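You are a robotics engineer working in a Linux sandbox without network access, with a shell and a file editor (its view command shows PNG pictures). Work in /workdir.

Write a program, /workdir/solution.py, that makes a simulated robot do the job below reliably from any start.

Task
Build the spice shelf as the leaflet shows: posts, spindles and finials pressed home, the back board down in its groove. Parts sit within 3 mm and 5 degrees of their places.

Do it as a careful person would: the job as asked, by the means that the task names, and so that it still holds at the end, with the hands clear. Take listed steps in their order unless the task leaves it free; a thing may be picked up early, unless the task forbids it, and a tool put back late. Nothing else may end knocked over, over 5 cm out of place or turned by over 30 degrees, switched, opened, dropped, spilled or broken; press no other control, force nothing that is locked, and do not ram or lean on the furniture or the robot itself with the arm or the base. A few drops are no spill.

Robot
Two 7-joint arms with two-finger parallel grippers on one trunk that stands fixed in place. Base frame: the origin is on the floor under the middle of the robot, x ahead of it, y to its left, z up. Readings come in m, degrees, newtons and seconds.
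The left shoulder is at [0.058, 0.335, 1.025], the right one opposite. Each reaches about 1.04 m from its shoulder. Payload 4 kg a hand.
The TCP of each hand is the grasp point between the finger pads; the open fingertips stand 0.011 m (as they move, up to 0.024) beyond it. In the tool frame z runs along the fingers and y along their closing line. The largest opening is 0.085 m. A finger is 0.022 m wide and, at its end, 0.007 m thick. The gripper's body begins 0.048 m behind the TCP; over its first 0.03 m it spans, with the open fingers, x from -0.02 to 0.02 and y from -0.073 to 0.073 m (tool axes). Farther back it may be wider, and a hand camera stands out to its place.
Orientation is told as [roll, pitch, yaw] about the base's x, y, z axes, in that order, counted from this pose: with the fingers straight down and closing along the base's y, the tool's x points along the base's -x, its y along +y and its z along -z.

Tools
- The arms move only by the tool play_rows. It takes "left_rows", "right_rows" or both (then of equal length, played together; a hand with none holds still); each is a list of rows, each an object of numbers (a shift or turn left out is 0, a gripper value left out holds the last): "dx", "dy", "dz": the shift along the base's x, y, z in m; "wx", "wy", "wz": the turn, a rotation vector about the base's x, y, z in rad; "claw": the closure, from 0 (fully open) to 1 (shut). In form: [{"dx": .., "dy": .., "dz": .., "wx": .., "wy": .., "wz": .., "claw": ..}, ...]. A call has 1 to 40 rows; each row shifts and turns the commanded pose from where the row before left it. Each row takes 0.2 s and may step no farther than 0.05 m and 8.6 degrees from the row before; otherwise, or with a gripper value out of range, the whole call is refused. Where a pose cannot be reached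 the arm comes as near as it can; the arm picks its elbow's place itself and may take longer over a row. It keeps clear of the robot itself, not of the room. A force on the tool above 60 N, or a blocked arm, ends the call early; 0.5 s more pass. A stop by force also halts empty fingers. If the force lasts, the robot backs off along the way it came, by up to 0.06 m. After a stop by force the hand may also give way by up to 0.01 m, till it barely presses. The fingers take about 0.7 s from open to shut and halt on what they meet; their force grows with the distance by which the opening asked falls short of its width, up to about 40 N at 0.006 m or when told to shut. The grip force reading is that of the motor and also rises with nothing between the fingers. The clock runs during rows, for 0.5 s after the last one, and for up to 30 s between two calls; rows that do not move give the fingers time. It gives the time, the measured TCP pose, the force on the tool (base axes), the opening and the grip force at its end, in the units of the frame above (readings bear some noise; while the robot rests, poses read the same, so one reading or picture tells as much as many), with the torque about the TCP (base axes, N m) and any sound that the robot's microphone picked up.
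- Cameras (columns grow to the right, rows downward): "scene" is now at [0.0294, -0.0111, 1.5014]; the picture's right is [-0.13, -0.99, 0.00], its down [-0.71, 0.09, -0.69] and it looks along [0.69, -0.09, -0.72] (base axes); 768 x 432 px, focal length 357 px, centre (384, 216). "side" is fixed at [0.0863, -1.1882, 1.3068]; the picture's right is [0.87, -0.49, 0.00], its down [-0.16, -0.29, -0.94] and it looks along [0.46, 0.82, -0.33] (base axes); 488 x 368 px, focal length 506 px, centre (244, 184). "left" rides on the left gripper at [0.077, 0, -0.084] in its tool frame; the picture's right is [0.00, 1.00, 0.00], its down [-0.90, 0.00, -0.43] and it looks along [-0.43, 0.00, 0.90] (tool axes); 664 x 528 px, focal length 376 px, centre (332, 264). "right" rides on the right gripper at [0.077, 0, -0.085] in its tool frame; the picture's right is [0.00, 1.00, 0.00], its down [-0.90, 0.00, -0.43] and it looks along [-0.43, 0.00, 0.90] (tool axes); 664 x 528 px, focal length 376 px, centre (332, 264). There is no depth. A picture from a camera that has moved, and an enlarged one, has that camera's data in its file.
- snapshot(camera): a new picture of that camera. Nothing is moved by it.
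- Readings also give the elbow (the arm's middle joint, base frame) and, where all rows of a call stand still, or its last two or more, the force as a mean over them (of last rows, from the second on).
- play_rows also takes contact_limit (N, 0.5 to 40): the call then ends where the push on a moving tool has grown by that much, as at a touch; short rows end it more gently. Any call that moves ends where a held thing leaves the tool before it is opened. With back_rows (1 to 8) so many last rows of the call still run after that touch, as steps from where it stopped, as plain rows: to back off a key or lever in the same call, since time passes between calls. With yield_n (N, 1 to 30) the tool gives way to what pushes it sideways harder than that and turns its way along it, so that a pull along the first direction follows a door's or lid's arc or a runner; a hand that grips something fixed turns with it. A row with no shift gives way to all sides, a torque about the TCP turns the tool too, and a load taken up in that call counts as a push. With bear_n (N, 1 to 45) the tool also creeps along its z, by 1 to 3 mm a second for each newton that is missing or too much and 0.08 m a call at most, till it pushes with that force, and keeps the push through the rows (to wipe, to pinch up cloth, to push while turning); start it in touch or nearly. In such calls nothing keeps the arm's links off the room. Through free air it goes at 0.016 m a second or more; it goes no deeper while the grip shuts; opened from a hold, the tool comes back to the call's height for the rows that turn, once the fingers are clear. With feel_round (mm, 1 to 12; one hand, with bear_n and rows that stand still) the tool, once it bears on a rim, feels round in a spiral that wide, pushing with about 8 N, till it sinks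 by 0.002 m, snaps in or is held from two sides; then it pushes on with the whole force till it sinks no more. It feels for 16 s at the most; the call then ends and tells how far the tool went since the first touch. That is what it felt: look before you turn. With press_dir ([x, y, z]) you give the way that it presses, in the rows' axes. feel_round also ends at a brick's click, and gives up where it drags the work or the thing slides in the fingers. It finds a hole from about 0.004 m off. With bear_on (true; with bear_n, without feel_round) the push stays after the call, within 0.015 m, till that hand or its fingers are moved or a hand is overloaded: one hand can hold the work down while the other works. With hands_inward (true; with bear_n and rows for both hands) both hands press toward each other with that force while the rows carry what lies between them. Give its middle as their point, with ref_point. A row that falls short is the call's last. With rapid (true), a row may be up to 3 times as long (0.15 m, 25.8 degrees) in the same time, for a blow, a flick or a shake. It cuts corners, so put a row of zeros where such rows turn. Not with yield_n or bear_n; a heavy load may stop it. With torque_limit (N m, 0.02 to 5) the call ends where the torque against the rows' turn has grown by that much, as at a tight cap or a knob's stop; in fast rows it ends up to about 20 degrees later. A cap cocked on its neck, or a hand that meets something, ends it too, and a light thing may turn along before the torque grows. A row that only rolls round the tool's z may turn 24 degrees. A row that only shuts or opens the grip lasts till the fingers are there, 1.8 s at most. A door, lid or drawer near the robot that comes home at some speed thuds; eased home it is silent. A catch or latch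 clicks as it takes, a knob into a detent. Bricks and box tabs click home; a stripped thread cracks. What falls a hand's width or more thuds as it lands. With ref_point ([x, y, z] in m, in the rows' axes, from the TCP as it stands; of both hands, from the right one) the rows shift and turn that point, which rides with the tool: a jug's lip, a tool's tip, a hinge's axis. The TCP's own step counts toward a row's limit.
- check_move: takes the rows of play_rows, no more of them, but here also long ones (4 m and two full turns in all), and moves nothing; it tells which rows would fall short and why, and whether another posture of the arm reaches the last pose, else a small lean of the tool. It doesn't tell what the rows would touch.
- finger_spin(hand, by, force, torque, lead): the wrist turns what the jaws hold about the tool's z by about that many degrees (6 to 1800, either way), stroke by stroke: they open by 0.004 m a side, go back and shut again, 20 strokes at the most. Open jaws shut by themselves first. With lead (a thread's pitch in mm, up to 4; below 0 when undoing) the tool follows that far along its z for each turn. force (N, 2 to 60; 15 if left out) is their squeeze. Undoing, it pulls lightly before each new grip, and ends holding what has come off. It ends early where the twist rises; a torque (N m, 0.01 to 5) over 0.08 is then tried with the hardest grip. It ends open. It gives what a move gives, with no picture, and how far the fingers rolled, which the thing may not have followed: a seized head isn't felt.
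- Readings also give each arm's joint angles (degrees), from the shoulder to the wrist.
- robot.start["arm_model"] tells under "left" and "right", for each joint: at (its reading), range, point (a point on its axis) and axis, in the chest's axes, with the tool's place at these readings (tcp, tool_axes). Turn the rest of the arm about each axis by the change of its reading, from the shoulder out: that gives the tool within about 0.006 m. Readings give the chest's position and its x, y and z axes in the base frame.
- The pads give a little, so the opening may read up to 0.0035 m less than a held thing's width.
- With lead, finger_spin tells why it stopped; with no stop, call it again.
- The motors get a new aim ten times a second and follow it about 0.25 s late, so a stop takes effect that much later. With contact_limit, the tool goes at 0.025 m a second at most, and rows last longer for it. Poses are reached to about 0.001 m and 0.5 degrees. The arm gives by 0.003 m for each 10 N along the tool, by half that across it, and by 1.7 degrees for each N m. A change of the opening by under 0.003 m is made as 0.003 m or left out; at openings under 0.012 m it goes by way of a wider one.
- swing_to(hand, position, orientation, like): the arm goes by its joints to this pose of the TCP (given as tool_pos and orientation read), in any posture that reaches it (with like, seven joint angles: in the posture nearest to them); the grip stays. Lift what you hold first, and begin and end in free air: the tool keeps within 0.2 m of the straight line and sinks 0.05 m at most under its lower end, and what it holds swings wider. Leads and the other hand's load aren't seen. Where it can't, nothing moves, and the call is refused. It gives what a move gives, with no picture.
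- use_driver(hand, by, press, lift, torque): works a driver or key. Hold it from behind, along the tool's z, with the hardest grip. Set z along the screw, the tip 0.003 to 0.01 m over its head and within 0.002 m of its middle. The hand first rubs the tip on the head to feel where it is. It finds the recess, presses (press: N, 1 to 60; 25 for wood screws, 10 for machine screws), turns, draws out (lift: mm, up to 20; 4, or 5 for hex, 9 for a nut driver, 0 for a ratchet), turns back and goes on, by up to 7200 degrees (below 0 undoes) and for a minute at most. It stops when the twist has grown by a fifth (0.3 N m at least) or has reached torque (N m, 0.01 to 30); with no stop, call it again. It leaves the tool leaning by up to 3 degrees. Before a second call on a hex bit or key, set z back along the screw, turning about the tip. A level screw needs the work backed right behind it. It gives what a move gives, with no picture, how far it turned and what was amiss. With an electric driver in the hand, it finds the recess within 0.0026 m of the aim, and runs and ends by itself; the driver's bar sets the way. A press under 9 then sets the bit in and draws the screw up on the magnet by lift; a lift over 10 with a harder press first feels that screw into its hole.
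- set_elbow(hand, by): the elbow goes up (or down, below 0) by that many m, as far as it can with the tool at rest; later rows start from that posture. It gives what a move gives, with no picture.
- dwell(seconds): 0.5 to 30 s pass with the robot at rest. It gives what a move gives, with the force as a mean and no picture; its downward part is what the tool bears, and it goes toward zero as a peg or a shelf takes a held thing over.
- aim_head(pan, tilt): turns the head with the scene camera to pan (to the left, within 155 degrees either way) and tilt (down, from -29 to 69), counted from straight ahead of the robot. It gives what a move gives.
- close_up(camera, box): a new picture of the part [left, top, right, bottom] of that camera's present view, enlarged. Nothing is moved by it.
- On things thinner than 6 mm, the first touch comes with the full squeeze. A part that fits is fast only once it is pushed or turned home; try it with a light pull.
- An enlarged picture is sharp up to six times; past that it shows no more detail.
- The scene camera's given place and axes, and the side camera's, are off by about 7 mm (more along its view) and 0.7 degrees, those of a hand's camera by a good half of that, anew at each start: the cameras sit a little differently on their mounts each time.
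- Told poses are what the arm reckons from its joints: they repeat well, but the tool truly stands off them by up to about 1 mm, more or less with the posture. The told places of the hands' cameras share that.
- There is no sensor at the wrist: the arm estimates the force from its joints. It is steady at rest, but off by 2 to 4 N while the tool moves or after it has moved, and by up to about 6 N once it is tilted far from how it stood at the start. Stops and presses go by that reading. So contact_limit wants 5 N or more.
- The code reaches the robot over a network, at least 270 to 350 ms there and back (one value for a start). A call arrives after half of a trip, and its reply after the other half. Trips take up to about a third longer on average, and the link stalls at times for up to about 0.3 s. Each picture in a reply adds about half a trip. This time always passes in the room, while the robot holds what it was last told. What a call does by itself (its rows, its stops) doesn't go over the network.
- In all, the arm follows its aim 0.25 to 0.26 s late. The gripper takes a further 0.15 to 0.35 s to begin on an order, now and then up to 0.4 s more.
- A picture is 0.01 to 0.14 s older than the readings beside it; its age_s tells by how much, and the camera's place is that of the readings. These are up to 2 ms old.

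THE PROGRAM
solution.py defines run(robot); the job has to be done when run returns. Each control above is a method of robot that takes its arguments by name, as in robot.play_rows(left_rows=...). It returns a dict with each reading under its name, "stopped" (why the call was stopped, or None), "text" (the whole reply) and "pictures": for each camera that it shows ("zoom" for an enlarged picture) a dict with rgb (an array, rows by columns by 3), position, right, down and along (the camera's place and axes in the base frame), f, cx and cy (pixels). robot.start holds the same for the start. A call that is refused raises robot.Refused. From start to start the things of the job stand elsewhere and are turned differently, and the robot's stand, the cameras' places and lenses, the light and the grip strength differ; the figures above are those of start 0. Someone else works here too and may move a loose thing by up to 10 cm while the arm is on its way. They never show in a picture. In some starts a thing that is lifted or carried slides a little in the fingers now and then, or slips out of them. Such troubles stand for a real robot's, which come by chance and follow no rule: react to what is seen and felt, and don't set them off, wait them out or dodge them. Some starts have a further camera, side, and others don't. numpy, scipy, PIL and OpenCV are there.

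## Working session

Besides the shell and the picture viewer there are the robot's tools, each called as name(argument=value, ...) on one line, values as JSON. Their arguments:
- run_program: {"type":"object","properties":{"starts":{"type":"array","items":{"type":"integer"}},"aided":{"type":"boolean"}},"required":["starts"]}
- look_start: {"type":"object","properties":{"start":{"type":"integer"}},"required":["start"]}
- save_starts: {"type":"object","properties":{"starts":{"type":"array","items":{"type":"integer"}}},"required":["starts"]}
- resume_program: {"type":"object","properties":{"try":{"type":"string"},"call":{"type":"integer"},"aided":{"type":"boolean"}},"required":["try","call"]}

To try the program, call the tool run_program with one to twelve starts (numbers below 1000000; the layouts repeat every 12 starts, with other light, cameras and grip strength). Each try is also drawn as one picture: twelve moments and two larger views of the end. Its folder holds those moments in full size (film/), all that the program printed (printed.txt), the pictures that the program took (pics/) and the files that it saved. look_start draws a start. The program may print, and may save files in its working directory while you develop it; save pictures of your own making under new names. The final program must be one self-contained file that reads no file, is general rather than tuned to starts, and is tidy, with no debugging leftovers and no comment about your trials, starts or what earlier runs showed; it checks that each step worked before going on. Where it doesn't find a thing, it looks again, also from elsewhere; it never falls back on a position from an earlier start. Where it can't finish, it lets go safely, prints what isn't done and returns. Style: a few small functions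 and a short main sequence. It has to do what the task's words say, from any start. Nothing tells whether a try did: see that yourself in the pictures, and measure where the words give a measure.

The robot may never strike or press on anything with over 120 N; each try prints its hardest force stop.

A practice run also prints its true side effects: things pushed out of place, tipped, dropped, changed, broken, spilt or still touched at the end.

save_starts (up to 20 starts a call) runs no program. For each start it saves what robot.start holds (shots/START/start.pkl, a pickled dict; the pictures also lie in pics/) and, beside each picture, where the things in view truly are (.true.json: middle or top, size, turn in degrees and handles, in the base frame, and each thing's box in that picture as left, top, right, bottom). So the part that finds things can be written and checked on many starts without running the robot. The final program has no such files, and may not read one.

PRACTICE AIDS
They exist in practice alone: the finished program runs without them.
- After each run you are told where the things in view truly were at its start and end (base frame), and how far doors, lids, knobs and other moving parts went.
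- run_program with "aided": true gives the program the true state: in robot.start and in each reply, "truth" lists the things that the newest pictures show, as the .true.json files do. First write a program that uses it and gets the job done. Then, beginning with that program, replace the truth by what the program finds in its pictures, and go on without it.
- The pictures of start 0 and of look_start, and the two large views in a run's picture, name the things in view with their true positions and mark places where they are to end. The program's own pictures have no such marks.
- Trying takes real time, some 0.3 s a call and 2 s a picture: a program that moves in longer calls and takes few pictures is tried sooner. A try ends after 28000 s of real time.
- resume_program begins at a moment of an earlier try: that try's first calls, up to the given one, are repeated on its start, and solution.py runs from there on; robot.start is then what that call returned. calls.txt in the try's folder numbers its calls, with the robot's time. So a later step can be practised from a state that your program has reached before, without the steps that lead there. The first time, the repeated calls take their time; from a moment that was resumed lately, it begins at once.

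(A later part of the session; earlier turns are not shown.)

```bash
cd /workdir && cat src/a_base.py src/b_kit.py
```

```text
"""Builds the spice shelf of the leaflet: posts, spindles, rail, finials and back board.

Everything is reckoned in the kit's frame: the origin is the middle of the shelf board's top,
x points from the rail toward the back board, y along the shelf to the left and z up (metres).
"""
import contextlib
import itertools

import cv2
import numpy as np
from scipy.ndimage import gaussian_filter1d
from scipy.optimize import least_squares, minimize
from scipy.spatial.transform import Rotation

X, Y, Z = np.eye(3)


class Unfinished(Exception):
    """A step can't be done."""


class Dropped(Exception):
    """The part has left the fingers."""


# ---------------------------------------------------------------- the kit's dimensions

SHELF_HEIGHT, TRAY, TABLE = 0.77, -0.018, -0.030
HOLE_Y = np.array([-0.162, -0.12, -0.08, -0.04, 0.0, 0.04, 0.08, 0.12, 0.162])
HOLES = np.array([[-0.038, y, 0.0] for y in HOLE_Y])
HOLE_RADII = np.where(abs(HOLE_Y) > 0.15, 0.005, 0.0032)
SHOULDER, RAIL_THICKNESS, GROOVE_DEPTH = 0.045, 0.012, 0.01
RAIL_HOLES = HOLES * Y + RAIL_THICKNESS * Z
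RAIL_RADII = np.where(abs(HOLE_Y) > 0.15, 0.0045, 0.0036)
RAIL_REST, RAIL_HOME = np.array([-0.11, 0, -0.006]), np.array([-0.038, 0, SHOULDER])
BOARD_REST, BOARD_HOME = np.array([0.11, 0, TRAY]), np.array([0.0375, 0, -GROOVE_DEPTH])
SPINDLE_RESTS = np.array([(-0.04, y, -0.006) for y in (0.232, 0.278, 0.324, 0.37)]
                         + [(0.035, y, -0.006) for y in (0.255, 0.301, 0.347)])
# Boxes as x from, x to, y from, y to, top. First those that a part can lie on: the shelf, the tray, the
# table, the holders, the cleats and the blocks. Then the pegs and the room for the leaflet.
FLOORS = np.array(
    [(-0.055, 0.055, -0.18, 0.18, 0), (-0.145, 0.145, -0.42, 0.42, TRAY), (-1, 1, -1, 1, TABLE),
     (0.02, 0.05, -0.36, -0.24, -0.006), (-0.055, -0.025, 0.21, 0.392, -0.006), (0.02, 0.05, 0.233, 0.369, -0.006),
     (-0.02, 0.02, -0.194, 0.194, -0.006)]
    + [(-0.068, 0.068, y - 0.023, y + 0.023, -0.006) for y in (-0.127, 0.127)]
    + [(-0.132, -0.088, y - 0.008, y + 0.008, -0.006) for y in (-0.06, 0.06)]
    + [(0.088, 0.132, y - 0.012, y + 0.012, 0.002) for y in (-0.12, 0.12)])
FIXTURES = np.r_[FLOORS, [(-0.045, -0.039, y - 0.003, y + 0.003, -0.009) for y in (-0.27, -0.33)],
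                 [(x, 0.5, -0.33, 0.33, top) for x, top in ((0.165, 0.03), (0.185, 0.09), (0.21, 0.25))]]


# ---------------------------------------------------------------- geometry

def unit(v):
    return v / np.linalg.norm(v, axis=-1, keepdims=True)


def turn(rotvec):
    return Rotation.from_rotvec(rotvec).as_matrix()


def rotvec(R):
    return Rotation.from_matrix(R).as_rotvec()


def frame(R=np.eye(3), p=(0, 0, 0)):
    T = np.eye(4)
    T[:3, :3], T[:3, 3] = R, p
    return T


def inverse(T):
    return frame(T[:3, :3].T, -T[:3, :3].T @ T[:3, 3])


def apply(T, points):
    return np.asarray(points) @ T[:3, :3].T + T[:3, 3]


def shifted(T, by):
    return frame(T[:3, :3], T[:3, 3] + by)


def withdrawn(tool, distance):
    """The tool's pose drawn upward, in the plane between its fingers."""
    return shifted(tool, distance * unit(Z - tool[2, 1] * tool[:3, 1]))


def pivoted(T, rotation, point):
    return frame(turn(rotation), point) @ shifted(T, -point)


def heading(degrees):
    return np.array([np.cos(np.radians(degrees)), np.sin(np.radians(degrees)), 0.0])


def azimuth_of(v):
    return np.degrees(np.arctan2(v[1], v[0]))


def leaning(azimuth, tilt, roll=0.0):
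    """Tool axes with the fingers leaning toward azimuth; at roll 0 the camera is on top."""
    a, t, r = np.radians([azimuth, tilt, roll])
    return turn(a * Z) @ turn(-t * Y) @ np.diag([1.0, -1, -1]) @ turn(r * Z)


def corners(x0, x1, y0, y1, z0, z1):
    return np.array(list(itertools.product((x0, x1), (y0, y1), (z0, z1))))


def floor_under(points, floors=FLOORS):
    x0, x1, y0, y1, top = np.transpose(floors)
    x, y = points[..., :1], points[..., 1:2]
    return np.where((x0 < x) & (x < x1) & (y0 < y) & (y < y1), top, TABLE).max(-1)


OAK = np.array([corners(*box[:4] + 0.0015 * np.array([-1, 1, -1, 1]), TRAY, box[4]) for box in FLOORS if box[4] > TRAY])
PLAIN_OAK = np.array([corners(*box[:4] + 0.003 * np.array([1, -1, 1, -1]), box[4], box[4])
                      for box in np.r_[[(-0.055, 0.032, -0.18, 0.18, 0)], FLOORS[3:6]]])


class View:
    """A picture with its camera's pose (right, down, along, position)."""

    def __init__(self, picture, correct=lambda T: T):
        axes = np.stack([picture["right"], picture["down"], picture["along"]], 1)
        self.told = frame(Rotation.from_matrix(axes).as_matrix(), picture["position"])
        self.pose = correct(self.told)
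        self.f, self.centre = picture["f"], np.array([picture["cx"], picture["cy"]])
        self.rgb = np.asarray(picture["rgb"], np.float32)
        self.size = np.array(self.rgb.shape[1::-1])

    @property
    def eye(self):
        return self.pose[:3, 3]

    def project(self, points, pose=None):
        q = apply(inverse(self.pose if pose is None else pose), points)
        return self.centre + self.f * q[..., :2] / np.maximum(q[..., 2:], 1e-3)

    def shows(self, points, border=3):
        uv = self.project(points)
        return ((uv > border) & (uv < self.size - border)).all(-1)

    def spot(self, pixel, height):
        """The point at a height that a pixel shows."""
        ray = self.pose[:3, :3] @ np.r_[(pixel - self.centre) / self.f, 1]
        return self.eye + ray * (height - self.eye[2]) / ray[2]

    def sample(self, uv, image=None):
        uv = np.asarray(uv, np.float32) - 0.5
        return cv2.remap(self.rgb if image is None else image, uv[..., 0], uv[..., 1],
                         cv2.INTER_LINEAR, borderMode=cv2.BORDER_REPLICATE)


def grid(low, high, z, step):
    xs, ys = (np.arange(a, b, step) for a, b in zip(low, high))
    return np.stack(np.broadcast_arrays(xs[:, None], ys[None], z), -1)


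def tints(rgb):
    """Brightness, redness and yellowness on a log scale: light and colour cast only shift them."""
    r, g, b = np.moveaxis(np.log(rgb + 6.0), -1, 0)
    return np.stack([(r + g) / 2, r - g, g - b], -1).astype(np.float32)


# ---------------------------------------------------------------- finding the kit

def kit_template(points):
    """Redness and yellowness of the kit at points of its plane, seen from the robot's side."""
    x, y = points[..., 0], abs(points[..., 1])
    tint = np.zeros(x.shape + (2,), np.float32)
    tint[(abs(x + 0.015) < 0.143) & (y < 0.412)] = 0.21, 0.29
    tint[(abs(x + 0.007) < 0.062) & (y < 0.18)] = 0.31, 0.23
    tint[(abs(x + 0.11) < 0.014) & (y < 0.176)] = 0.31, 0.23
    tint[(x > 0.095) & (x < 0.19 - 1.2 * y ** 2) & (y < 0.17)] = -0.05, 0.33
    return tint


def match_kit(view, height):
    """The kit's pose that fits a head picture (base frame) best, and how well it fits."""
    step, best = 0.005, (-1.0, None)
    floor = grid((-0.4, -1.4), (1.5, 1.4), height, step)
    seen = view.sample(view.project(floor), tints(view.rgb))[..., 1:].copy()
    seen[~view.shows(floor)] = 0
    around = grid((-0.52, -0.52), (0.52, 0.52), 0, step)
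    for yaw in np.radians(np.arange(-90, 91, 3)):
        points = around @ turn(yaw * Z)
        mask = ((abs(points[..., 0]) < 0.2) & (abs(points[..., 1]) < 0.47)).astype(np.float32)
        model = kit_template(points)
        model = (model - model[mask > 0].mean(0)) * mask[..., None]
        sums = [cv2.matchTemplate(c, mask, cv2.TM_CCORR)
                for c in (seen[..., 0], seen[..., 1], (seen ** 2).sum(-1))]
        spread = sums[2] - (sums[0] ** 2 + sums[1] ** 2) / mask.sum()
        score = cv2.matchTemplate(seen, model, cv2.TM_CCORR) / np.sqrt(
            (model ** 2).sum() * np.maximum(spread, 0.005 * mask.sum()))
        i, j = np.unravel_index(score.argmax(), score.shape)
        if score[i, j] > best[0]:
            best = score[i, j], frame(turn(yaw * Z), floor[i, j] + (0.52, 0.52, 0))
    return best


def find_kit(robot):
    """The kit's rough pose in the base frame; the head looks round for it if need be."""
    picture = robot.start["pictures"]["scene"]
    for pan in (0, 40, -40, 0):
        score, kit = match_kit(View(picture), SHELF_HEIGHT)
        print('kit', round(score, 2), kit[:3, 3]) #dev
        if score > 0.5:
            return kit
        robot.aim_head(pan=pan, tilt=45)
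        picture = robot.snapshot(camera="scene")["pictures"]["scene"]
    raise Unfinished("the kit can't be found")


def find_rim(view, centre, radius, search):
    """The middle of the dark round hole nearest to centre, in its plane; None if it is hidden."""
    step = radius / 12
    points = centre + grid(*np.outer([-1, 1], [search + 1.6 * radius] * 2), 0, step)
    if not view.shows(centre, border=12):
        return None
    red = np.ascontiguousarray(view.rgb[..., 0])
    apart = np.hypot(*np.mgrid[-18:19, -18:19]) / 12
    inner, outer = (apart < 1) & (apart > 0.4), (apart > 1) & (apart < 1.5)
    kernel = (outer / outer.sum() - inner / inner.sum()).astype(np.float32)
    contrast = cv2.matchTemplate(np.log(view.sample(view.project(points), red) + 8), kernel, cv2.TM_CCORR)
    i, j = np.unravel_index(contrast.argmax(), contrast.shape)
    if contrast[i, j] < 0.2:
        return None
    centre = points[i + 18, j + 18]
    rays = np.array([heading(a) for a in range(0, 360, 8)])
    basis = np.c_[rays[:, :2], np.ones(len(rays))]
    radii = radius + np.linspace(-0.0013, 0.0013, 53)
    for _ in range(2):
        lines = view.sample(view.project(centre + rays[:, None] * radii[:, None]), red)
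        rise = np.maximum(gaussian_filter1d(lines, 2, order=1), 0) ** 4 + 1e-9
        edge = rise @ radii / rise.sum(1)
        fit = least_squares(lambda c: basis @ c - edge * 1e3, [0, 0, radius * 1e3], loss="cauchy", f_scale=0.1)
        centre = centre + np.r_[fit.x[:2], 0] / 1e3
    round_enough = np.percentile(abs(fit.fun), 80) < 0.2 and abs(fit.x[2] / 1e3 - radius) < 0.0007
    return centre if round_enough else None


def find_holes(view, holes, radii, search):
    """Those of the holes that a picture shows, and their pixels."""
    rims = [find_rim(view, hole, radius, search) for hole, radius in zip(holes, radii)]
    seen = [i for i, rim in enumerate(rims) if rim is not None]
    return holes[seen], view.project(np.reshape([rims[i] for i in seen], (-1, 3)))


def fit_holes(view, holes, pixels, slack):
    """The motion that lays holes onto their pixels; slack is its likely shift and turn about their middle."""
    def motion(v):
        return frame(turn(v[3:]), holes.mean(0) + v[:3]) @ frame(p=-holes.mean(0))

    def misses(v):
        return np.r_[(view.project(apply(motion(v * slack), holes)) - pixels).ravel() / 0.4, v]

    return motion(least_squares(misses, np.zeros(6), loss="soft_l1").x * slack)


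def dark_spots(view):
    """How much each pixel looks like the middle of a small hole."""
    red, radius = np.log(view.rgb[..., 0] + 8), view.f * 0.003 / view.eye[2]
    spots = cv2.GaussianBlur(red, (0, 0), 1.6 * radius) - cv2.GaussianBlur(red, (0, 0), 0.7 * radius)
    return np.clip(spots, 0, 0.25)


def match_holes(views, holes, low, high, most_yaw):
    """The turn, and the shift within bounds, that lay a pattern of holes onto those in hand pictures."""
    maps = [cv2.dilate(dark_spots(view), np.ones((5, 5), np.uint8)) for view in views]
    best, yaws = (-1.0, None), np.radians(np.arange(-most_yaw, most_yaw + 0.1, 0.5))
    for yaw, height in itertools.product(yaws, np.arange(low[2], high[2], 0.005)):
        shifts = grid(low[:2], high[:2], height, 0.002).reshape(-1, 1, 3)
        points = holes @ turn(yaw * Z).T + shifts
        score = sum(view.sample(view.project(points), spots) * view.shows(points)
                    for view, spots in zip(views, maps)).sum(1)
        if score.max() > best[0]:
            best = score.max(), frame(turn(yaw * Z), shifts[score.argmax(), 0])
    return best[1]
```

```bash
cd /workdir && cat src/c_parts.py
```

```text
# ---------------------------------------------------------------- the turned parts

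class Kind:
    """A part's shape in its own frame. solids: convex pieces, by their corners; boxes: they take it in;
    core: balls that fill it; tint: its brightness, redness and yellowness (least, most) over those of the tray."""

    def __init__(self, name, solids, boxes, tint=()):
        self.name, self.solids, self.boxes, self.tint = name, np.array(solids), np.array(boxes), np.array(tint)
        self.length, self.centre = np.ptp(self.solids, axis=(0, 1)).max(), self.solids[..., 2].mean()
        self.points = np.array([point for box in self.boxes.reshape(-1, 3, 2) for point in itertools.product(
            *(np.linspace(low, high, 2 + int((high - low) / 0.016)) for low, high in box))])
        self.core = np.pad(self.points, ((0, 0), (0, 1)))

    def middle(self, pose):
        return apply(pose, Z * self.centre)


class Turned(Kind):
    """profile: (height, radius) in mm from the lower end; pin: how far that end goes into its
    hole; grips: heights at which it may be held; sockets: places where it can stand."""

    def __init__(self, name, count, profile, pin, grips, sockets, tint):
        height, radius = np.array(profile).T / 1e3
        rings = radius[:, None, None] * [heading(a) for a in range(0, 360, 15)] + height[:, None, None] * Z
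        r, thin, top = radius.max(), radius[-2 if pin else -1], height[-1]
        super().__init__(name, np.concatenate([rings[:-1], rings[1:]], 1),
                         [(-r, r, -r, r, pin, min(pin + SHOULDER, top)), (-thin, thin, -thin, thin, 0, top)], tint)
        along = np.linspace(0, top, 200)
        self.centre = np.average(along, weights=np.interp(along, height, radius) ** 2)
        self.count, self.pin, self.grips, self.sockets, self.radius = count, pin, grips, sockets, r
        along = np.arange(0.003, top - 0.002, 0.001)
        self.stations = along - self.centre
        self.radii = np.where((along > pin) & (along < pin + SHOULDER), r, thin)
        self.core = np.c_[np.outer(along, Z), np.interp(along, height, radius)]

    def standing(self, point):
        return frame(p=point - self.pin * Z)

    def laid(self, middle, axis):
        axis, across = unit(axis), unit(np.cross(Z, axis) + 1e-9 * Y)
        return frame(np.stack([np.cross(across, axis), across, axis], 1), middle - axis * self.centre)

    def lying(self, point, azimuth):
        """Its pose with its middle over a point, bridging whatever is under it."""
        least = floor_under(point + self.stations[:, None] * heading(azimuth)) + self.radii
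        behind, ahead = np.ix_(self.stations < 0, self.stations > 0)
        slope = (least[ahead] - least[behind]) / (self.stations[ahead] - self.stations[behind])
        height = least[behind] - slope * self.stations[behind]
        return self.laid(np.r_[point[:2], height.max()], heading(azimuth) + slope.flat[height.argmax()] * Z)

    def plainest(self, pose):
        """The pose in which it simply lies or stands in a socket, if that is all but the same as a measured one."""
        ends = np.outer([0, self.length], Z)
        plain = [self.lying(self.middle(pose), azimuth_of(pose[:3, 2])), *map(self.standing, self.sockets)]
        return next((T for T in plain if abs(apply(T, ends) - apply(pose, ends)).max() < 0.0035), pose)


POST = Turned(
    "post", 2, pin=0.009, grips=(0.04, 0.046, 0.032, 0.024, 0.052, 0.013), sockets=HOLES[[8, 0]],
    profile=[(0, 3.3), (1.8, 4.75), (9, 4.75), (9, 10), (17, 10), (20, 8), (31.5, 9.8), (43, 8), (46, 10),
             (54, 10), (54, 4), (73, 4), (76, 2.3)],
    tint=[(-9, 9), (0.08, 0.6), (-0.25, 0.3)])
SPINDLE = Turned(
    "spindle", 7, pin=0.009, grips=(0.03, 0.025, 0.052, 0.011), sockets=np.r_[SPINDLE_RESTS, HOLES],
    profile=[(0, 1.7), (2, 3), (9, 3), (9, 6.5), (13, 6.5), (15, 4.6), (19, 6), (25, 6.8), (34, 5.9),
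             (45.5, 4.4), (49.5, 6.5), (54, 6.5), (54, 3), (60.5, 3), (63, 1.6)],
    tint=[(-0.8, 9), (-0.18, 0.0), (-0.23, -0.025)])
FINIAL = Turned(
    "finial", 2, pin=0.0, grips=(0.0125,), sockets=POST.sockets + (SHOULDER + RAIL_THICKNESS) * Z,
    profile=[(0, 8), (3, 8), (4, 7.2), (8.5, 9.3), (12.5, 10), (17.5, 8.7), (22, 5)],
    tint=[(-9, 9), (-0.2, 0.4), (0.3, 3.0)])
SPINDLE_ROW = Kind("spindles", np.concatenate([apply(SPINDLE.standing(hole), SPINDLE.solids) for hole in HOLES[1:-1]]),
                   SPINDLE.boxes, SPINDLE.tint)
RAIL_BOX = (-0.01, 0.01, -0.176, 0.176, 0, RAIL_THICKNESS)
RAIL = Kind("rail", [corners(*RAIL_BOX)], [RAIL_BOX], POST.tint)
BOARD = Kind("back board", [[(x, 0.165 * y, z) for x in (-0.004, 0.004) for y in np.linspace(-1, 1, 13)
                             for z in (0, 0.066 + 0.022 * np.cos(y * np.pi / 2))]],
             [(-0.004, 0.004, -y, y, 0, top) for y, top in ((0.165, 0.074), (0.125, 0.083), (0.07, 0.088))],
             [(-9, 9), (-0.45, -0.15), (-0.17, 0.25)])


class Part:
    def __init__(self, kind, pose):
        self.kind, self.pose, self.built = kind, pose, False

    @property
    def middle(self):
        return self.kind.middle(self.pose)

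    @property
    def level(self):
        """True if it stands upright or lies flat."""
        return self.pose[2, 2] > 0.999 or abs(self.pose[2, 2]) < 0.001


def resting(kind, pose):
    """A pose raised or lowered till the part touches what is under it."""
    points = apply(pose, kind.points)
    return shifted(pose, (floor_under(points) - points[:, 2]).max() * Z)


def covered(view, solids):
    """The pixels that some convex solids cover: the window round them, and a mask of it."""
    uv = view.project(solids)
    low = np.clip(uv.min((0, 1)) - 12, 0, view.size - 2).astype(int)
    high = np.clip(uv.max((0, 1)) + 12, low + 2, view.size).astype(int)
    fine = np.zeros(4 * (high - low)[::-1], np.uint8)
    for points in np.clip(4 * (uv - low), -3e4, 3e4).astype(np.int32):
        cv2.fillConvexPoly(fine, cv2.convexHull(points), 255)
    mask = cv2.resize(fine, tuple((high - low).tolist()), interpolation=cv2.INTER_AREA)
    return np.s_[low[1]:high[1], low[0]:high[0]], mask / np.float32(255)


def region(view, solids):
    whole = np.zeros(view.rgb.shape[:2], bool)
    window, mask = covered(view, solids)
    whole[window] = mask > 0
    return whole


def slopes(image, blur):
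    """Each pixel's squared slope, and the cosine and sine of twice its direction times that."""
    image = cv2.GaussianBlur(image.astype(np.float32), (0, 0), blur)
    gx, gy = (np.atleast_3d(cv2.Sobel(image, -1, *order, scale=1 / 8)) for order in ((1, 0), (0, 1)))
    xx, yy, xy = ((a * b).sum(-1) for a, b in ((gx, gx), (gy, gy), (gx, gy)))
    return xx + yy, np.stack([xx - yy, 2 * xy], -1)


class Evidence:
    """What a picture says for and against a part at a pose: by its colour and by its outline.
    A post has the colour of the shelf and the holders; on those it shows as a rough patch."""

    def __init__(self, view, kind):
        self.view, self.kind = view, kind
        tint = tints(cv2.GaussianBlur(view.rgb, (0, 0), 1.0)) - view.tray_tint
        inside = np.minimum(tint - kind.tint[:, 0], kind.tint[:, 1] - tint).min(-1)
        self.votes = np.clip(inside / 0.04, -1, 1).astype(np.float32)
        if kind is FINIAL:
            self.votes = cv2.morphologyEx(self.votes, cv2.MORPH_CLOSE, np.ones((int(view.f / 75) | 1,) * 2))
        weights, blur = ((0.5, 3, 3), 1.6) if kind is SPINDLE else ((1, 2, 1), 1.2)
        power, directions = slopes(tints(view.rgb) * weights, blur)
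        if kind is POST:
            patch = np.ones((int(0.0045 * view.f / view.eye[2]) | 1,) * 2)
            rough = np.clip(cv2.morphologyEx(np.sqrt(power), cv2.MORPH_CLOSE, patch) / 0.012 - 2, -1, 1)
            most = np.where(region(view, PLAIN_OAK) & ~view.hidden, rough, ~region(view, OAK))
            self.votes = np.minimum(self.votes, most)
        if kind is RAIL:
            self.votes = np.minimum(self.votes, ~region(view, OAK))
        self.votes[view.hidden & ((self.votes < 0) | (kind is SPINDLE))] = 0
        self.edges = directions / (cv2.dilate(power, np.ones((5, 5))) + 0.015 ** 2)[..., None]

    def outline(self, pose):
        return covered(self.view, apply(pose, self.kind.solids))

    def terms(self, pose):
        """The sum of the colour votes and the length of outline that lies on edges; the most of both."""
        window, mask = self.outline(pose)
        power, directions = slopes(mask, 1.2)
        length = np.sqrt(power)
        along = (directions * self.edges[window]).sum(-1) / (length + 1e-3)
        return np.array([[(self.votes[window] * mask).sum(), along.sum()], [mask.sum(), length.sum()]])

    def score(self, pose):
        middle = self.kind.middle(pose)
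        weight = 0.012 * self.view.f / np.linalg.norm(middle - self.view.eye)
        return self.terms(pose)[0] @ (1, weight)

    def quality(self, pose):
        found, most = self.terms(pose)
        return found / (most + 1)

    def accepts(self, pose):
        colour, edge = self.quality(pose)
        print('      q', self.kind.name, mm(self.kind.middle(pose)), pose[:3, 2].round(2), round(colour, 2), round(edge, 2)) #dev
        in_view = self.view.shows(self.kind.middle(pose), border=15)
        return in_view and min(colour, edge) > 0.28 and colour + 3 * edge > 1.4

    def blank(self, part):
        """Takes a part that is accounted for out of the picture; one of another colour may hide what is sought."""
        window, mask = covered(self.view, apply(part.pose, part.kind.solids))
        hidden = cv2.dilate(mask, np.ones((5, 5))) > 0
        if part.kind is self.kind or (part.kind, self.kind) == (RAIL, POST):
            self.votes[window][hidden], self.edges[window][hidden] = 0, 0
        self.votes[window][hidden] = self.votes[window][hidden].clip(0)

    def likeness(self, azimuth):
        """For each pixel, roughly how well a part fits that lies there and points this way."""
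        middle = self.view.spot(self.view.centre, 0)
        window, mask = self.outline(self.kind.laid(middle, heading(azimuth)))
        power, directions = slopes(mask, 1.2)
        length = np.sqrt(power)
        kernel = np.dstack([mask / mask.sum(), 3 * directions / (length[..., None] + 1e-3) / length.sum()])
        anchor = (self.view.centre - (window[1].start, window[0].start)).astype(int).tolist()
        return sum(cv2.filter2D(image, -1, kernel[..., i].copy(), anchor=anchor, borderType=cv2.BORDER_CONSTANT)
                   for i, image in enumerate([self.votes, *cv2.split(self.edges)]))

    def ridge(self, points):
        """How much each point stands out as the middle of something of the part's colour and thickness."""
        radius = self.view.f * self.kind.radius / self.view.eye[2]
        ridges = cv2.GaussianBlur(self.votes, (0, 0), 0.4 * radius) - cv2.GaussianBlur(self.votes, (0, 0), 2 * radius)
        return self.view.sample(self.view.project(points), ridges)

    def refine(self, pose):
        """Slides and turns a part on the level till it fits best."""
        def nudged(v):
            return shifted(pivoted(pose, v[2] * Z, self.kind.middle(pose)), v * (1, 1, 0))

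        return nudged(climb(lambda v: self.score(nudged(v)), np.zeros(3), [0.002, 0.002, 0.003 / self.kind.length]))


def climb(score, start, steps):
    for size in (1, 0.3):
        simplex = start + size * np.r_[np.zeros((1, len(steps))), np.diag(steps)]
        start = minimize(lambda v: -score(v), start, method="Nelder-Mead",
                         options={"initial_simplex": simplex, "maxfev": 15 * len(steps)}).x
    return start


def settled(view, kind, pixel, azimuth):
    """The pose of a lying part whose middle a pixel shows."""
    height = kind.radius
    for _ in range(3):
        pose = kind.lying(view.spot(pixel, height), azimuth)
        height = kind.middle(pose)[2]
    return pose


def fitted(evidence, pose):
    """Fits a part to the picture from a pose; one that lies is laid anew on what is under it."""
    view, kind, pose = evidence.view, evidence.kind, evidence.refine(pose)
    if pose[2, 2] > 0.9:
        return pose
    return evidence.refine(settled(view, kind, view.project(kind.middle(pose)), azimuth_of(pose[:3, 2])))


def mean_quality(evidences, pose):
    return np.mean([evidence.quality(pose) for evidence in evidences], 0)


def triangulate(evidences, point, span, hints=()):
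    """The pose of a part that lies or leans anyhow near a point, from pictures taken from several sides; hints
    are parts as one picture has shown them. A guess is the part's middle and a third of its length along its axis."""
    kind, chance = evidences[0].kind, np.random.default_rng(0)

    def score(guess):
        return sum(evidence.score(kind.laid(guess[:3], guess[3:])) for evidence in evidences)

    def ranked(guesses):
        guesses[:, 3:] = unit(guesses[:, 3:]) * kind.length / 3
        points = guesses[:, None, :3] + (kind.core[::5, 2:3] - kind.centre) * unit(guesses[:, None, 3:])
        ridges = np.array([evidence.ridge(points) for evidence in evidences])
        return guesses[np.argsort(-(ridges.min(0) + ridges.mean(0)) @ kind.core[::5, 3])]

    middles = point * (1, 1, 0) + chance.uniform((-span, -span, TABLE), (span, span, 0.04), (30000, 3))
    guesses, peaks = ranked(np.c_[middles, chance.normal(size=middles.shape)])[:1000], []
    while len(guesses) and len(peaks) < 3:
        near = np.linalg.norm(guesses[:, :3] - guesses[0, :3], axis=1) < 0.03
        group, guesses = guesses[near], guesses[~near]
        for spread in (0.006, 0.003, 0.0015):
            group = ranked(chance.choice(group[:20], 1000) + chance.normal(0, spread, (1000, 6)))
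        peaks.append(climb(score, group[0], [0.002] * 6))
    peaks += [climb(score, np.r_[hint.middle, hint.pose[:3, 2] * kind.length / 3], [0.002] * 6) for hint in hints]
    best = max(peaks, key=lambda guess: mean_quality(evidences, kind.laid(guess[:3], guess[3:])) @ (1, 3))
    ends = [climb(score, climb(score, np.r_[best[:3], way * best[3:]], [0.002] * 6), [0.001] * 6) for way in (1, -1)]
    global MARGIN; MARGIN = abs(score(ends[0]) - score(ends[1])) / abs(score(ends[0])) #dev
    best = max(ends, key=lambda guess: score(guess) * (1 + 0.03 * (unit(guess[3:])[2] > 0.85)))
    return kind.plainest(kind.laid(best[:3], best[3:]))


def fallen_rail(evidences):
    """The rail's pose from pictures taken from several sides. It is sought by its holes, and by its outline
    as it would be on its narrow side; flat is taken for what is all but flat."""
    def score(pose):
        return sum(evidence.score(pose) for evidence in evidences)

    def fit(seed):
        def nudged(v):
            return shifted(pivoted(seed, v[2:], RAIL.middle(seed)), (v[0], 0, v[1]))

        return nudged(climb(lambda v: score(nudged(v)), np.zeros(5), [0.002, 0.002, 0.01, 0.2, 0.01]))

    views = [evidence.view for evidence in evidences]
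    row = match_holes(views, HOLES * Y, (-0.22, -0.02, -0.02), (0.08, 0.02, 0.075), 6)
    seeds = [row @ frame(turn(roll * Y)) @ frame(p=-RAIL_THICKNESS * Z) for roll in (-0.7, 0, 0.7)]
    upended = [resting(RAIL, frame(turn(yaw * Z) @ turn(np.pi / 2 * Y), x * X))
               for x in np.arange(-0.2, -0.05, 0.003) for yaw in (-0.04, 0, 0.04)]
    fits = list(map(fit, seeds + [max(upended, key=score)]))
    global DBG; DBG = np.r_[np.array([score(f) for f in fits]) / max(map(score, fits)), np.mean([e.quality(max(fits, key=score)) for e in evidences], 0)] #dev
    pose = max(fits, key=score)
    flat = resting(RAIL, frame(turn(rotvec(pose[:3, :3]) * Z), RAIL.middle(pose)))
    return flat if pose[2, 2] > 0.98 and abs(pose[2, 3] - flat[2, 3]) < 0.003 else pose


def locate_rail(view, pose):
    """Slides and turns the rail till its holes lie on those in a picture."""
    holes, pixels = find_holes(view, apply(pose, RAIL_HOLES), RAIL_RADII, 0.012)
    print('   rail holes', len(holes), mm(pose[:3, 3])) #dev
    return fit_holes(view, holes, pixels, [0.01, 0.01, 0, 0, 0, 0.03]) @ pose if len(holes) > 1 else pose


def detect(evidence):
    """All the parts of a kind that a picture from above shows."""
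    view, kind, found = evidence.view, evidence.kind, []

    def consider(seeds):
        pose = max((fitted(evidence, seed) for seed in seeds), key=evidence.score)
        if evidence.accepts(pose):
            found.append(Part(kind, pose))
            evidence.blank(found[-1])

    for socket in kind.sockets[view.shows(kind.sockets)]:
        if evidence.quality(kind.standing(socket)) @ (1, 3) > 0.7:
            consider([kind.standing(socket)])
    azimuths = np.arange(0, 360, 10 if kind.pin else 45)
    maps = np.array([evidence.likeness(azimuth) for azimuth in azimuths])
    likely = maps.max(0)
    for _ in range(10):
        row, column = np.unravel_index(likely.argmax(), likely.shape)
        if likely[row, column] < 0.7:
            break
        pixel, azimuth = np.array([column, row]) + 0.5, azimuths[maps[:, row, column].argmax()]
        print('      peak', kind.name, pixel, likely[row, column].round(2)) #dev
        cv2.circle(likely, (int(column), int(row)), int(2.5 * view.f * kind.radius / view.eye[2]), 0, -1)
        seeds = [settled(view, kind, pixel, azimuth + spin) for spin in range(0, 360, 180 if kind.pin else 90)]
        middle = kind.middle(seeds[0])
        if -0.3 < middle[0] < (0.16 if abs(middle[1]) < 0.33 else 0.3) and abs(middle[1]) < 0.56:
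            consider(seeds + ([] if kind.pin else [kind.standing(middle - kind.radius * Z)]))
    return found
```

```bash
cd /workdir && cat src/d_arm.py src/e_plan.py
```

```text
# ---------------------------------------------------------------- one arm

UPPER_ARM, FOREARM, WRIST_TO_TCP = 0.4208, 0.3143, 0.3095
REACH, FULL_REACH, OPEN = 0.727, 0.736, 0.085
CAMERA = frame(np.array([[0, -0.9029, -0.43], [1, 0, 0], [0, -0.43, 0.9029]]), (0.077, 0, -0.0845))
PAD_CORNER = np.array([0.011, 0.0441, -0.0262])
TOOL_DOWN = np.diag([-1.0, 1, -1])


def wrapped(angle):
    return (angle + np.pi) % (2 * np.pi) - np.pi


def fingertip(width):
    return np.interp(width, [0, 0.02, 0.04, 0.06, OPEN], [0.024, 0.0235, 0.0218, 0.0182, 0.011])


def hand_balls(width):
    """Balls (x, y, z, radius) in the tool's frame that take in the hand; the larger ones with room to spare."""
    h, tip = width / 2, fingertip(width)
    half = [(x, y, tip, 0) for x in np.linspace(-0.011, 0.011, 4) for y in (h, h + 0.007)]
    half += [(x, h + 0.0065, tip - z, 0.0065) for x in (-0.0055, 0.0055) for z in (0.011, 0.019, 0.027, 0.035)]
    half += [(0, h + 0.014, tip - 0.05, 0.017), (0, max(0.035, h + 0.012), tip - 0.072, 0.024),
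             (0, 0.035, -0.08, 0.024), (0, 0.013, -0.07, 0.022), (0.055, 0.027, -0.152, 0.028)]
    middle = [(0, 0, -0.105, 0.044), (-0.04, 0, -0.097, 0.03), (0.08, 0, -0.092, 0.03)]
    middle += [(0, 0, -z, 0.055) for z in np.arange(0.15, 0.34, 0.045)]
    return np.r_[half, np.multiply(half, (1, -1, 1, 1)), middle]


def hand_mask(view, tool, width):
    """The pixels of a hand's own picture that its fingers may cover."""
    mask, balls = np.zeros(view.rgb.shape[:2], np.uint8), hand_balls(width)
    balls = balls[(balls[:, 2] > -0.075)]
    points = apply(tool, balls[:, :3])
    for point, uv, radius in zip(points, view.project(points), balls[:, 3]):
        size = view.f * max(radius, 0.002) / np.linalg.norm(point - view.eye)
        cv2.circle(mask, (int(uv[0]), int(uv[1])), int(1.2 * size), 1, -1)
    return mask > 0


def find_pad(views, camera, side):
    """The pixel of the corner at which an open finger's bright metal meets its dark pad."""
    ends = views[0].project(PAD_CORNER * (1, side, 1) + np.array([0.03 * Z, 0 * Z, -0.005 * X]), camera)
    rim = np.concatenate([np.linspace(a, b, 12)[1:-1] for a, b in zip(ends, ends[1:])])
    outward = np.repeat(unit(np.diff(ends, axis=0))[:, ::-1] * (side, -side), 10, 0)
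    shifts = grid((-35, -35), (35, 35), 0, 0.4).reshape(-1, 1, 3)[..., :2]
    light = np.mean([np.log(view.rgb.min(-1) + 20) for view in views], 0)
    rise = views[0].sample(rim + shifts + outward, light) - views[0].sample(rim + shifts - outward, light)
    return ends[1] + shifts[rise.reshape(-1, 2, 10).mean(2).clip(0).prod(1).argmax(), 0]


def sighting(point, R, distance):
    """The tool's pose, with axes R, in which the hand camera looks at a point from that far."""
    camera = frame(R) @ CAMERA
    return frame(R, point - camera[:3, 3] - camera[:3, 2] * distance)


class Arm:
    """Moves one arm and takes its pictures, all in the kit's frame."""

    def __init__(self, robot, side, kit):
        self.robot, self.side, self.kit = robot, side, kit
        self.sign = 1 if side == "left" else -1
        self.reading = robot.start
        self.mount = np.eye(4)
        self.tray_tint = None
        self.heard, self.load, self.hold, self.picked, self.tried = "", None, None, None, []
        self.base_shoulder = np.add(robot.start["chest position"], robot.start["arm_model"][side]["point"][1])
        self.base_aim = self.base_pose

    def read(self, name):
        return np.array(self.reading[f"{self.side}_{name}"])

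    @property
    def base_pose(self):
        R = Rotation.from_euler("xyz", self.read("orientation"), degrees=True).as_matrix()
        return frame(R @ TOOL_DOWN, self.read("tool_pos"))

    @property
    def pose(self):
        return inverse(self.kit) @ self.base_pose

    @property
    def aim(self):
        """Where the tool would be with no load on it."""
        return inverse(self.kit) @ self.base_aim

    @property
    def shoulder(self):
        return apply(inverse(self.kit), self.base_shoulder)

    @property
    def force(self):
        return self.read("ft_force") @ self.kit[:3, :3]

    @property
    def width(self):
        return float(self.read("grip_width"))

    @property
    def held(self):
        """The pose of the part in the fingers."""
        return self.pose @ self.hold

    @property
    def snapped(self):
        """Whether a part has been heard to snap home, and not to pop out again."""
        return self.heard.rfind("snap") > self.heard.rfind("pop")

    @property
    def wound(self):
        """Whether the elbow or the wrist has turned far toward a stop."""
        return (abs(self.read("joint angles")[2::2]) > (75, 100, 150)).any()

    @property
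    def balls(self):
        """Balls that take in the hand and what it holds."""
        points = apply(self.hold, self.load.kind.points) if self.load else np.zeros((0, 3))
        return np.r_[hand_balls(self.width), np.pad(points, ((0, 0), (0, 1)))]

    @property
    def rest(self):
        """A pose out to the side, clear of the other arm's way."""
        return inverse(self.kit) @ frame(leaning(35 * self.sign, 0), (0.39, 0.58 * self.sign, SHELF_HEIGHT + 0.3))

    @property
    def outstretched(self):
        """A pose high over the table with the wrist nearly straight, so that it can turn over on the spot."""
        return inverse(self.kit) @ frame(leaning(0, 55), (0.68, 0.35 * self.sign, SHELF_HEIGHT + 0.42))

    def bearing(self, point):
        return azimuth_of(point - self.shoulder)

    def strain(self, poses, reach=REACH):
        """How awkward each pose is for the arm; infinite where it is out of reach."""
        x, z = poses[..., :3, 0], poses[..., :3, 2]
        wrist = poses[..., :3, 3] - WRIST_TO_TCP * z - self.shoulder
        far = np.linalg.norm(wrist, axis=-1)
        ahead = wrist / far[..., None]
        across = unit(np.cross(Z, ahead))
        bend = np.clip((far ** 2 + FOREARM ** 2 - UPPER_ARM ** 2) / (2 * far * FOREARM), -1, 1)[..., None]
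        forearm = ahead * bend - np.cross(ahead, across) * np.sqrt(1 - bend ** 2)
        pitch = (forearm * z).sum(-1)
        neutral = -across + ((across * z).sum(-1) / (1.001 + pitch))[..., None] * (forearm + z)
        roll = abs(np.degrees(np.arctan2((x * neutral).sum(-1), (poses[..., :3, 1] * neutral).sum(-1))))
        cost = (np.maximum(far - 0.69, 0) / 0.03) ** 2 + (np.maximum(0.42 - far, 0) / 0.1) ** 2 + (roll / 130) ** 4
        return np.where((far < reach) & (far > 0.3) & (pitch > -0.25) & (roll < 150), cost, np.inf)

    def within_reach(self, T):
        """The pose, drawn level toward the shoulder as far as the arm's length calls for."""
        reach = T[:3, 3] - WRIST_TO_TCP * T[:3, 2] - self.shoulder
        most = np.sqrt(max(REACH ** 2 - reach[2] ** 2, 0.01))
        return shifted(T, reach * (1, 1, 0) * min(most / np.hypot(*reach[:2]) - 1, 0))

    def roll_of(self, T):
        """The tool's lean, and its turn from the camera pointing away from the shoulder."""
        axis = np.cross(-Z, T[:3, 2])
        lean = axis * np.arccos(np.clip(-T[2, 2], -1, 1)) / max(np.linalg.norm(axis), 1e-9)
        camera, out = turn(-lean) @ T[:3, 0], T[:3, 3] - WRIST_TO_TCP * T[:3, 2] - self.shoulder
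        bearing = np.arctan2(out[1], out[0])
        return lean, bearing + wrapped(np.arctan2(camera[1], camera[0]) - bearing)

    def line(self, start, end, speed):
        """Poses 0.2 s apart from start to end; the wrist never rolls past its stop."""
        (lean0, yaw0), (lean1, yaw1) = self.roll_of(start), self.roll_of(end)
        if np.linalg.norm(rotvec(start[:3, :3].T @ end[:3, :3])) < 0.6:
            yaw1 = yaw0 + wrapped(yaw1 - yaw0)
        shift = end[:3, 3] - start[:3, 3]
        angle = np.linalg.norm(lean1 - lean0) + abs(yaw1 - yaw0)
        steps = int(np.ceil(max(np.linalg.norm(shift) / (0.2 * speed), angle / 0.14, 1e-6)))
        return [frame(turn(lean0 + s * (lean1 - lean0)) @ leaning(np.degrees(yaw0 + s * (yaw1 - yaw0)), 0),
                      start[:3, 3] + s * shift) for s in np.arange(1, steps + 1) / steps]

    def call(self, rows, **options):
        self.reading = self.robot.play_rows(**{f"{self.side}_rows": rows}, **options)
        self.heard += self.reading["text"]
        if self.load and (self.width < 0.004 or "left the tool" in self.reading["text"]):
            show(self, '    play DROPPED') #dev
            self.load, self.base_aim = None, self.base_pose
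            raise Dropped("a part slipped out of the fingers")

    def play(self, poses, loaded=False, **options):
        """Follows the poses; False if the robot stopped on the way. Unless the tool ends loaded,
        the next move is reckoned from where it came to rest."""
        for first in range(0, len(poses), 40):
            path = [self.base_aim] + [self.kit @ T for T in poses[first:first + 40]]
            steps = (np.r_[b[:3, 3] - a[:3, 3], rotvec(b[:3, :3] @ a[:3, :3].T)] for a, b in zip(path, path[1:]))
            self.call([dict(zip(("dx", "dy", "dz", "wx", "wy", "wz"), step.tolist())) for step in steps], **options)
            self.base_aim = path[-1]
            if self.reading["stopped"]:
                break
        show(self, '    play') #dev
        if self.reading["stopped"] or not loaded:
            self.base_aim = self.base_pose
        return not self.reading["stopped"]

    def move(self, *targets, speed=0.15, **options):
        poses = [self.aim]
        for target in targets:
            poses += self.line(poses[-1], target, speed)
        return self.play(poses[1:] + poses[-1:] * 2, **options)

    def probe(self, shift, force):
        """Goes straight on till the push has grown by a force; True if it came to that."""
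        start, along = self.aim, unit(shift)
        if self.move(shifted(start, shift), loaded=True, contact_limit=force):
            return False
        self.base_aim = self.kit @ shifted(start, along * ((self.pose - start)[:3, 3] @ along))
        return True

    def feel(self, force, radius):
        """Bears down and feels round for a hole; True if it found one."""
        self.call([{}] * 10, bear_n=force, feel_round=radius, press_dir=[0, 0, -1])
        self.base_aim = self.base_pose
        show(self, '    feel') #dev
        return self.snapped or "it sank" in self.reading["text"]

    def push(self, force, floor):
        """Presses down bit by bit, giving way to side loads, till a snap is heard, or the push has
        grown by a force, or the tool is down at a height; then eases off. True if it snapped."""
        free = self.force
        for _ in range(20):
            load = self.force - free
            print('      push', load.round(1), mm(self.pose[:3, 3] - (0, 0, floor)), mm(self.aim[:3, 3] - self.pose[:3, 3])) #dev
            if self.snapped or load[2] > force or self.pose[2, 3] < floor:
                break
            self.play([shifted(self.aim, 0.0003 * load * (1, 1, 0) - 0.003 * Z)] * 3, loaded=True)
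        self.play([self.pose] * 3)
        return self.snapped

    def pull(self, shift, force):
        """Draws the load upward bit by bit, on a straight line however the arm gives; False if it sticks."""
        start, free = self.pose[:3, 3], self.force
        for _ in range(20):
            done = (self.pose[2, 3] - start[2]) / shift[2]
            astray = self.pose[:3, 3] - start - done * shift
            print('      pull', (self.force - free).round(1), round(done, 2), mm(astray), mm(self.aim[:3, 3] - self.pose[:3, 3]), round(self.width * 1e3, 1), self.read('joint angles')[3]) #dev
            if done >= 1 or (free - self.force)[2] > force:
                break
            self.play([shifted(self.aim, 0.004 * unit(shift) - astray)] * 3, loaded=True)
        self.play([self.pose] * 3)
        return done >= 1

    def rise(self):
        self.move(self.within_reach(withdrawn(self.pose, 0.07)), speed=0.1)

    def grip(self, width):
        self.call([{"claw": float(np.clip(1 - width / OPEN, 0, 1))}])
        show(self, '    grip') #dev

    def swing(self, target):
        """Goes to a pose in free air by the joints, and ends with the elbow up."""
        T = self.kit @ target
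        like = [-self.sign * float(azimuth_of(T[:3, 3] - self.base_shoulder)), 20, 0, 85, 0, 75, 0]
        angles = Rotation.from_matrix(T[:3, :3] @ TOOL_DOWN).as_euler("xyz", degrees=True)
        self.reading = self.robot.swing_to(hand=self.side, position=T[:3, 3].tolist(),
                                           orientation=angles.tolist(), like=like)
        self.base_aim = self.base_pose
        show(self, '    swing') #dev

    def look(self):
        reply = self.robot.snapshot(camera=self.side)
        view = View(reply["pictures"][self.side])
        view.told[:3, 3] = self.read("tool_pos") + view.told[:3, :3] @ CAMERA[:3, :3].T @ CAMERA[:3, 3]
        view.pose = inverse(self.kit) @ view.told @ self.mount
        view.hidden, view.tray_tint = hand_mask(view, self.pose, self.width), self.tray_tint
        record(self, view, reply) #dev
        return view

    def adjust(self, sightings, pads=()):
        """Fits the kit's pose and the camera's mount to the holes and the pads that some pictures show.
        Gives the misfit that is left."""
        def poses(v):
            return self.kit @ frame(turn(v[3] * Z), v[:3]), frame(turn(v[7:]), v[4:7])

        def misses(v):
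            kit, mount = poses(v)
            pixels = [view.project(holes, inverse(kit) @ view.told @ mount) - uv for view, holes, uv in sightings]
            pixels += [2 * (view.project([corner], CAMERA @ mount) - uv) for view, corner, uv in pads]
            return np.r_[np.concatenate(pixels).ravel() / 0.4, v[4:7] / 0.004, v[7:] / 0.005]

        fit = least_squares(misses, np.zeros(10), x_scale=1e-3, loss="soft_l1")
        self.kit, self.mount = poses(fit.x)
        print('  adjust', [len(s[1]) for s in sightings], self.kit[:3, 3], np.degrees(rotvec(self.kit[:3, :3]))[2].round(2), mm(self.mount[:3, 3]), np.percentile(abs(fit.fun), 80).round(2), 'CAL' if pads else '') #dev
        return np.percentile(abs(fit.fun), 80)

# ---------------------------------------------------------------- room, holds and ways

def room(poses, balls, parts, fixtures=FIXTURES):
    """For each pose, how near the balls that it carries come to the parts and the fixtures."""
    points = (balls[:, :3] @ poses[:, :3, :3].transpose(0, 2, 1) + poses[:, None, :3, 3]).astype(np.float32)
    least = np.full(len(poses), 0.05)
    for pose, boxes in [(np.eye(4), np.insert(fixtures, 4, -0.3, axis=1))] + [(p.pose, p.kind.boxes) for p in parts]:
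        local = np.moveaxis(apply(inverse(pose).astype(np.float32), points), -1, 0)
        for box in boxes.astype(np.float32).reshape(-1, 3, 2):
            out = [np.maximum(low - axis, axis - high) for axis, (low, high) in zip(local, box)]
            distance = np.sqrt(sum(np.maximum(o, 0) ** 2 for o in out)) + np.minimum(np.max(out, 0), 0)
            least = np.minimum(least, (distance - balls[:, 3]).min(1))
    return least


def apart(part, others):
    return room(part.pose[None], part.kind.core, others, FIXTURES[:0])[0]


class Holds:
    """Ways to hold a part: the tool's poses in the part's frame with a cost for each, the width
    of the grip and the opening before it. spins are the turns that leave the part as it was;
    slant is how steep the fingers' closing line may be."""

    def __init__(self, rated, width, opening, spins=(0,), reach=REACH, lift=0.05, slant=0.27):
        self.poses, self.costs = np.array([pose for pose, _ in rated]), np.array([cost for _, cost in rated])
        self.width, self.opening, self.reach, self.lift, self.slant = width, opening, reach, lift, slant
        self.spins = np.array([frame(turn(spin * Z)) for spin in np.radians(spins)])


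def pinch(point, along, closing, width, aside, inset):
    """The tool's pose that has a point on its pads, aside of their middle and inset from their tips."""
    R = np.stack([np.cross(closing, along), closing, along], 1)
    return frame(R, point - R @ (aside, 0, fingertip(width) - inset))


PAD_SPOTS = [(0, 0.012), (0, 0.008), (0, 0.005), (0.003, 0.008), (-0.003, 0.008),
             (0.005, 0.0055), (-0.005, 0.0055), (0.007, 0.0035), (-0.007, 0.0035)]


def side_holds(kind):
    width, rated = 2 * kind.radius, []
    for angle, flip, (rank, grip), (aside, inset) in itertools.product(
            np.radians(np.arange(0, 151, 10)), (1, -1), enumerate(kind.grips), PAD_SPOTS):
        along = -np.sin(angle) * X - np.cos(angle) * Z
        rated.append((pinch(grip * Z, along, flip * Y, width, aside, inset), 0.3 * rank + (0.006 / inset) ** 2))
    return Holds(rated, width, width + 0.011, range(0, 360, 10))


def end_holds(kind):
    """Grips on both ends of a part; a finial is round enough to be gripped aslant, too."""
    rated = [(pinch(kind.length / 2 * Z, X, np.cos(angle) * Z + np.sin(angle) * Y, kind.length, aside, inset),
              1.5 + (0.006 / inset) ** 2)
             for angle in np.radians(np.arange(0, 360, 180 if kind.pin else 20)) for aside, inset in PAD_SPOTS]
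    return Holds(rated, kind.length, min(kind.length + 0.011, OPEN), range(0, 360, 10))


def top_holds(kind):
    """The shut fingers' ends on the top of a part."""
    rated = [(pinch(kind.length * Z, -np.sin(angle) * X - np.cos(angle) * Z, Y, 0, 0, 0), (angle / 0.1) ** 2)
             for angle in np.radians([0, 5, 10, 15])]
    return Holds(rated, 0, 0, range(0, 360, 10))


def shove_holds(kind, toward):
    """The shut fingers behind a lying part, their ends a little under its axis, or on top of it to roll it."""
    rated, sideways = [], not toward[2]
    edge = kind.length / 2 * Z - toward * (0, kind.radius, kind.length / 2)
    for roll, lean, aside in itertools.product(range(0, 360, 30), (0, 10, -10, 25, -25, 40, -40), (0, 1, -1)):
        R = turn(np.radians(roll) * X) @ turn(np.radians(lean) * Y) @ np.stack([-Z, Y, X], 1)
        tips = [edge + 0.003 * X - (0.002 + 0.011 * abs(toward @ R[:, :2]).sum()) * toward]
        if abs(toward @ R[:, 0]) > 0.9 and sideways:
            tips += [kind.centre * Z + (0.005 - kind.radius) * X + ahead * toward for ahead in (-0.005, 0, 0.005)]
        offset = aside * np.cross(X, toward) * (0.22 * kind.length if sideways else 0.004)
        cost = abs(aside) + abs(np.sin(np.radians(2 * roll)))
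        rated += [(frame(R, tip + offset - R[:, 2] * fingertip(0)), cost + 0.3 * rank) for rank, tip in enumerate(tips)]
    return Holds(rated, 0, 0)


def strip_grips(points, width, inset):
    """Grips across the rail or the back board, with the hand leaning along it."""
    return [(pinch(point, np.sin(angle) * Y - np.cos(angle) * Z, flip * X, width, 0, inset), (point[1] / 0.02) ** 2)
            for point in points for angle in np.radians(np.arange(-50, 51, 5)) for flip in (1, -1)]


def rail_holds(roll, spare, insets):
    """Grips with the fingers rolled about the rail's length; aslant, they take it by two of its edges."""
    rolled, middle = np.radians(roll) * Y, RAIL.centre * Z
    width = abs(turn(rolled)[0]) @ (0.02, 0, RAIL_THICKNESS)
    rated = [(pivoted(pose, rolled, middle), cost + 300 * (0.009 - inset) + abs(np.sin(2 * rolled[1])))
             for inset in insets if inset > 0 or roll % 90 == 0
             for pose, cost in strip_grips(middle + np.outer([0, -0.02, 0.02, -0.04, 0.04], Y), width, inset)]
    return Holds(rated, width, width + spare, slant=0.8)


RAIL_HOLDS = rail_holds(0, 0.014, (0.009, 0.005))
BOARD_HOLDS = Holds(strip_grips([np.array([0, y, 0.079]) for y in np.linspace(-0.04, 0.04, 9)], 0.008, 0.013),
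                    0.008, 0.036, reach=FULL_REACH, lift=0)


def best_spins(arm, pose, holds, parts, wanted=True):
    """For each hold on a part at a pose, the cost of the easiest pose of the tool, and that pose."""
    tools = pose @ holds.spins[None] @ holds.poses[:, None]
    down, slant = -tools[..., 2, 2], abs(tools[..., 2, 1])
    costs = np.full(down.shape, np.inf)
    open_to = (down > 0.45) & (slant < holds.slant) & np.reshape(wanted, (-1, 1))
    raised = tools[open_to] + np.pad(holds.lift * Z[:, None], ((0, 1), (3, 0)))
    costs[open_to] = np.maximum(arm.strain(tools[open_to], holds.reach), arm.strain(raised, holds.reach))
    costs += 1.5 * (1 - down) + 1.8 * (slant / holds.slant) ** 2
    for failed in arm.tried:
        costs += 3 * (abs((tools - failed) * (1, 1, 1, 20)).max((2, 3)) < 0.25)
    open_to = np.isfinite(costs)
    if open_to.any():
        closed = hand_balls(holds.width)
        gap = room(tools[open_to], np.r_[hand_balls(holds.opening), closed[closed[:, 3] == 0]], parts)
        costs[open_to] += np.where(gap > 0.001, 0.0015 / np.maximum(gap, 0.001), np.inf)
    return costs.min(1), tools[np.arange(len(tools)), costs.argmin(1)]


class Plan:
    """The cheapest way for an arm to take a part to one of some goals; each goal has a cost of its own."""

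    def __init__(self, arm, part, holds, goals, others):
        self.arm, self.part, self.holds, self.start, self.cost = arm, part, holds, part.pose, np.inf
        picking, picks = best_spins(arm, part.pose, holds, others)
        for goal, extra in goals if np.isfinite(picking).any() else []:
            placing, places = best_spins(arm, goal, holds, others, np.isfinite(picking))
            costs = holds.costs + picking + placing + extra
            if costs.min() < self.cost:
                self.cost, self.goal = costs.min(), goal
                self.pick, self.place = picks[costs.argmin()], places[costs.argmin()]

    def picking(self):
        """The tool's pose on the part as it has last been seen; None if that has moved off."""
        part = self.part
        shift = part.middle - part.kind.middle(self.start)
        print('  shift', mm(shift)) #dev
        if np.linalg.norm(shift) > 0.005 or part.pose[:3, 2] @ self.start[:3, 2] < 0.98:
            return None
        if isinstance(part.kind, Turned) and part.pose[2, 2] > 0.9:
            return shifted(self.pick, shift)
        return part.pose @ inverse(self.start) @ self.pick

    def placing(self):
        """The tool's pose that has the held part at its goal."""
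        spun = self.place @ inverse(self.pick) @ self.start
        return frame(spun[:3, :3], self.goal[:3, 3]) @ inverse(self.arm.hold)


def cheapest(plans):
    plan = min(plans, key=lambda plan: plan.cost, default=None)
    return plan if plan and np.isfinite(plan.cost) else None


def way(arm, target, parts):
    """The lowest way to a target that keeps clear of things: straight up, across, straight down."""
    start, balls = arm.pose, arm.balls
    for height in min(start[2, 3], target[2, 3]) + np.arange(0, 0.3, 0.01):
        up, over = (shifted(T, Z * max(height - T[2, 3], 0)) for T in (start, target))
        if room(np.array([arm.within_reach(T) for T in [up] + arm.line(up, over, 0.05)]), balls, parts).min() > 0.012:
            break
    upright, across = (0.07, 0.07) if arm.load else (0.1, 0.18)
    poses = arm.line(start, up, upright) + arm.line(up, over, across) + arm.line(over, target, upright)
    return [arm.within_reach(T) for T in poses]
```

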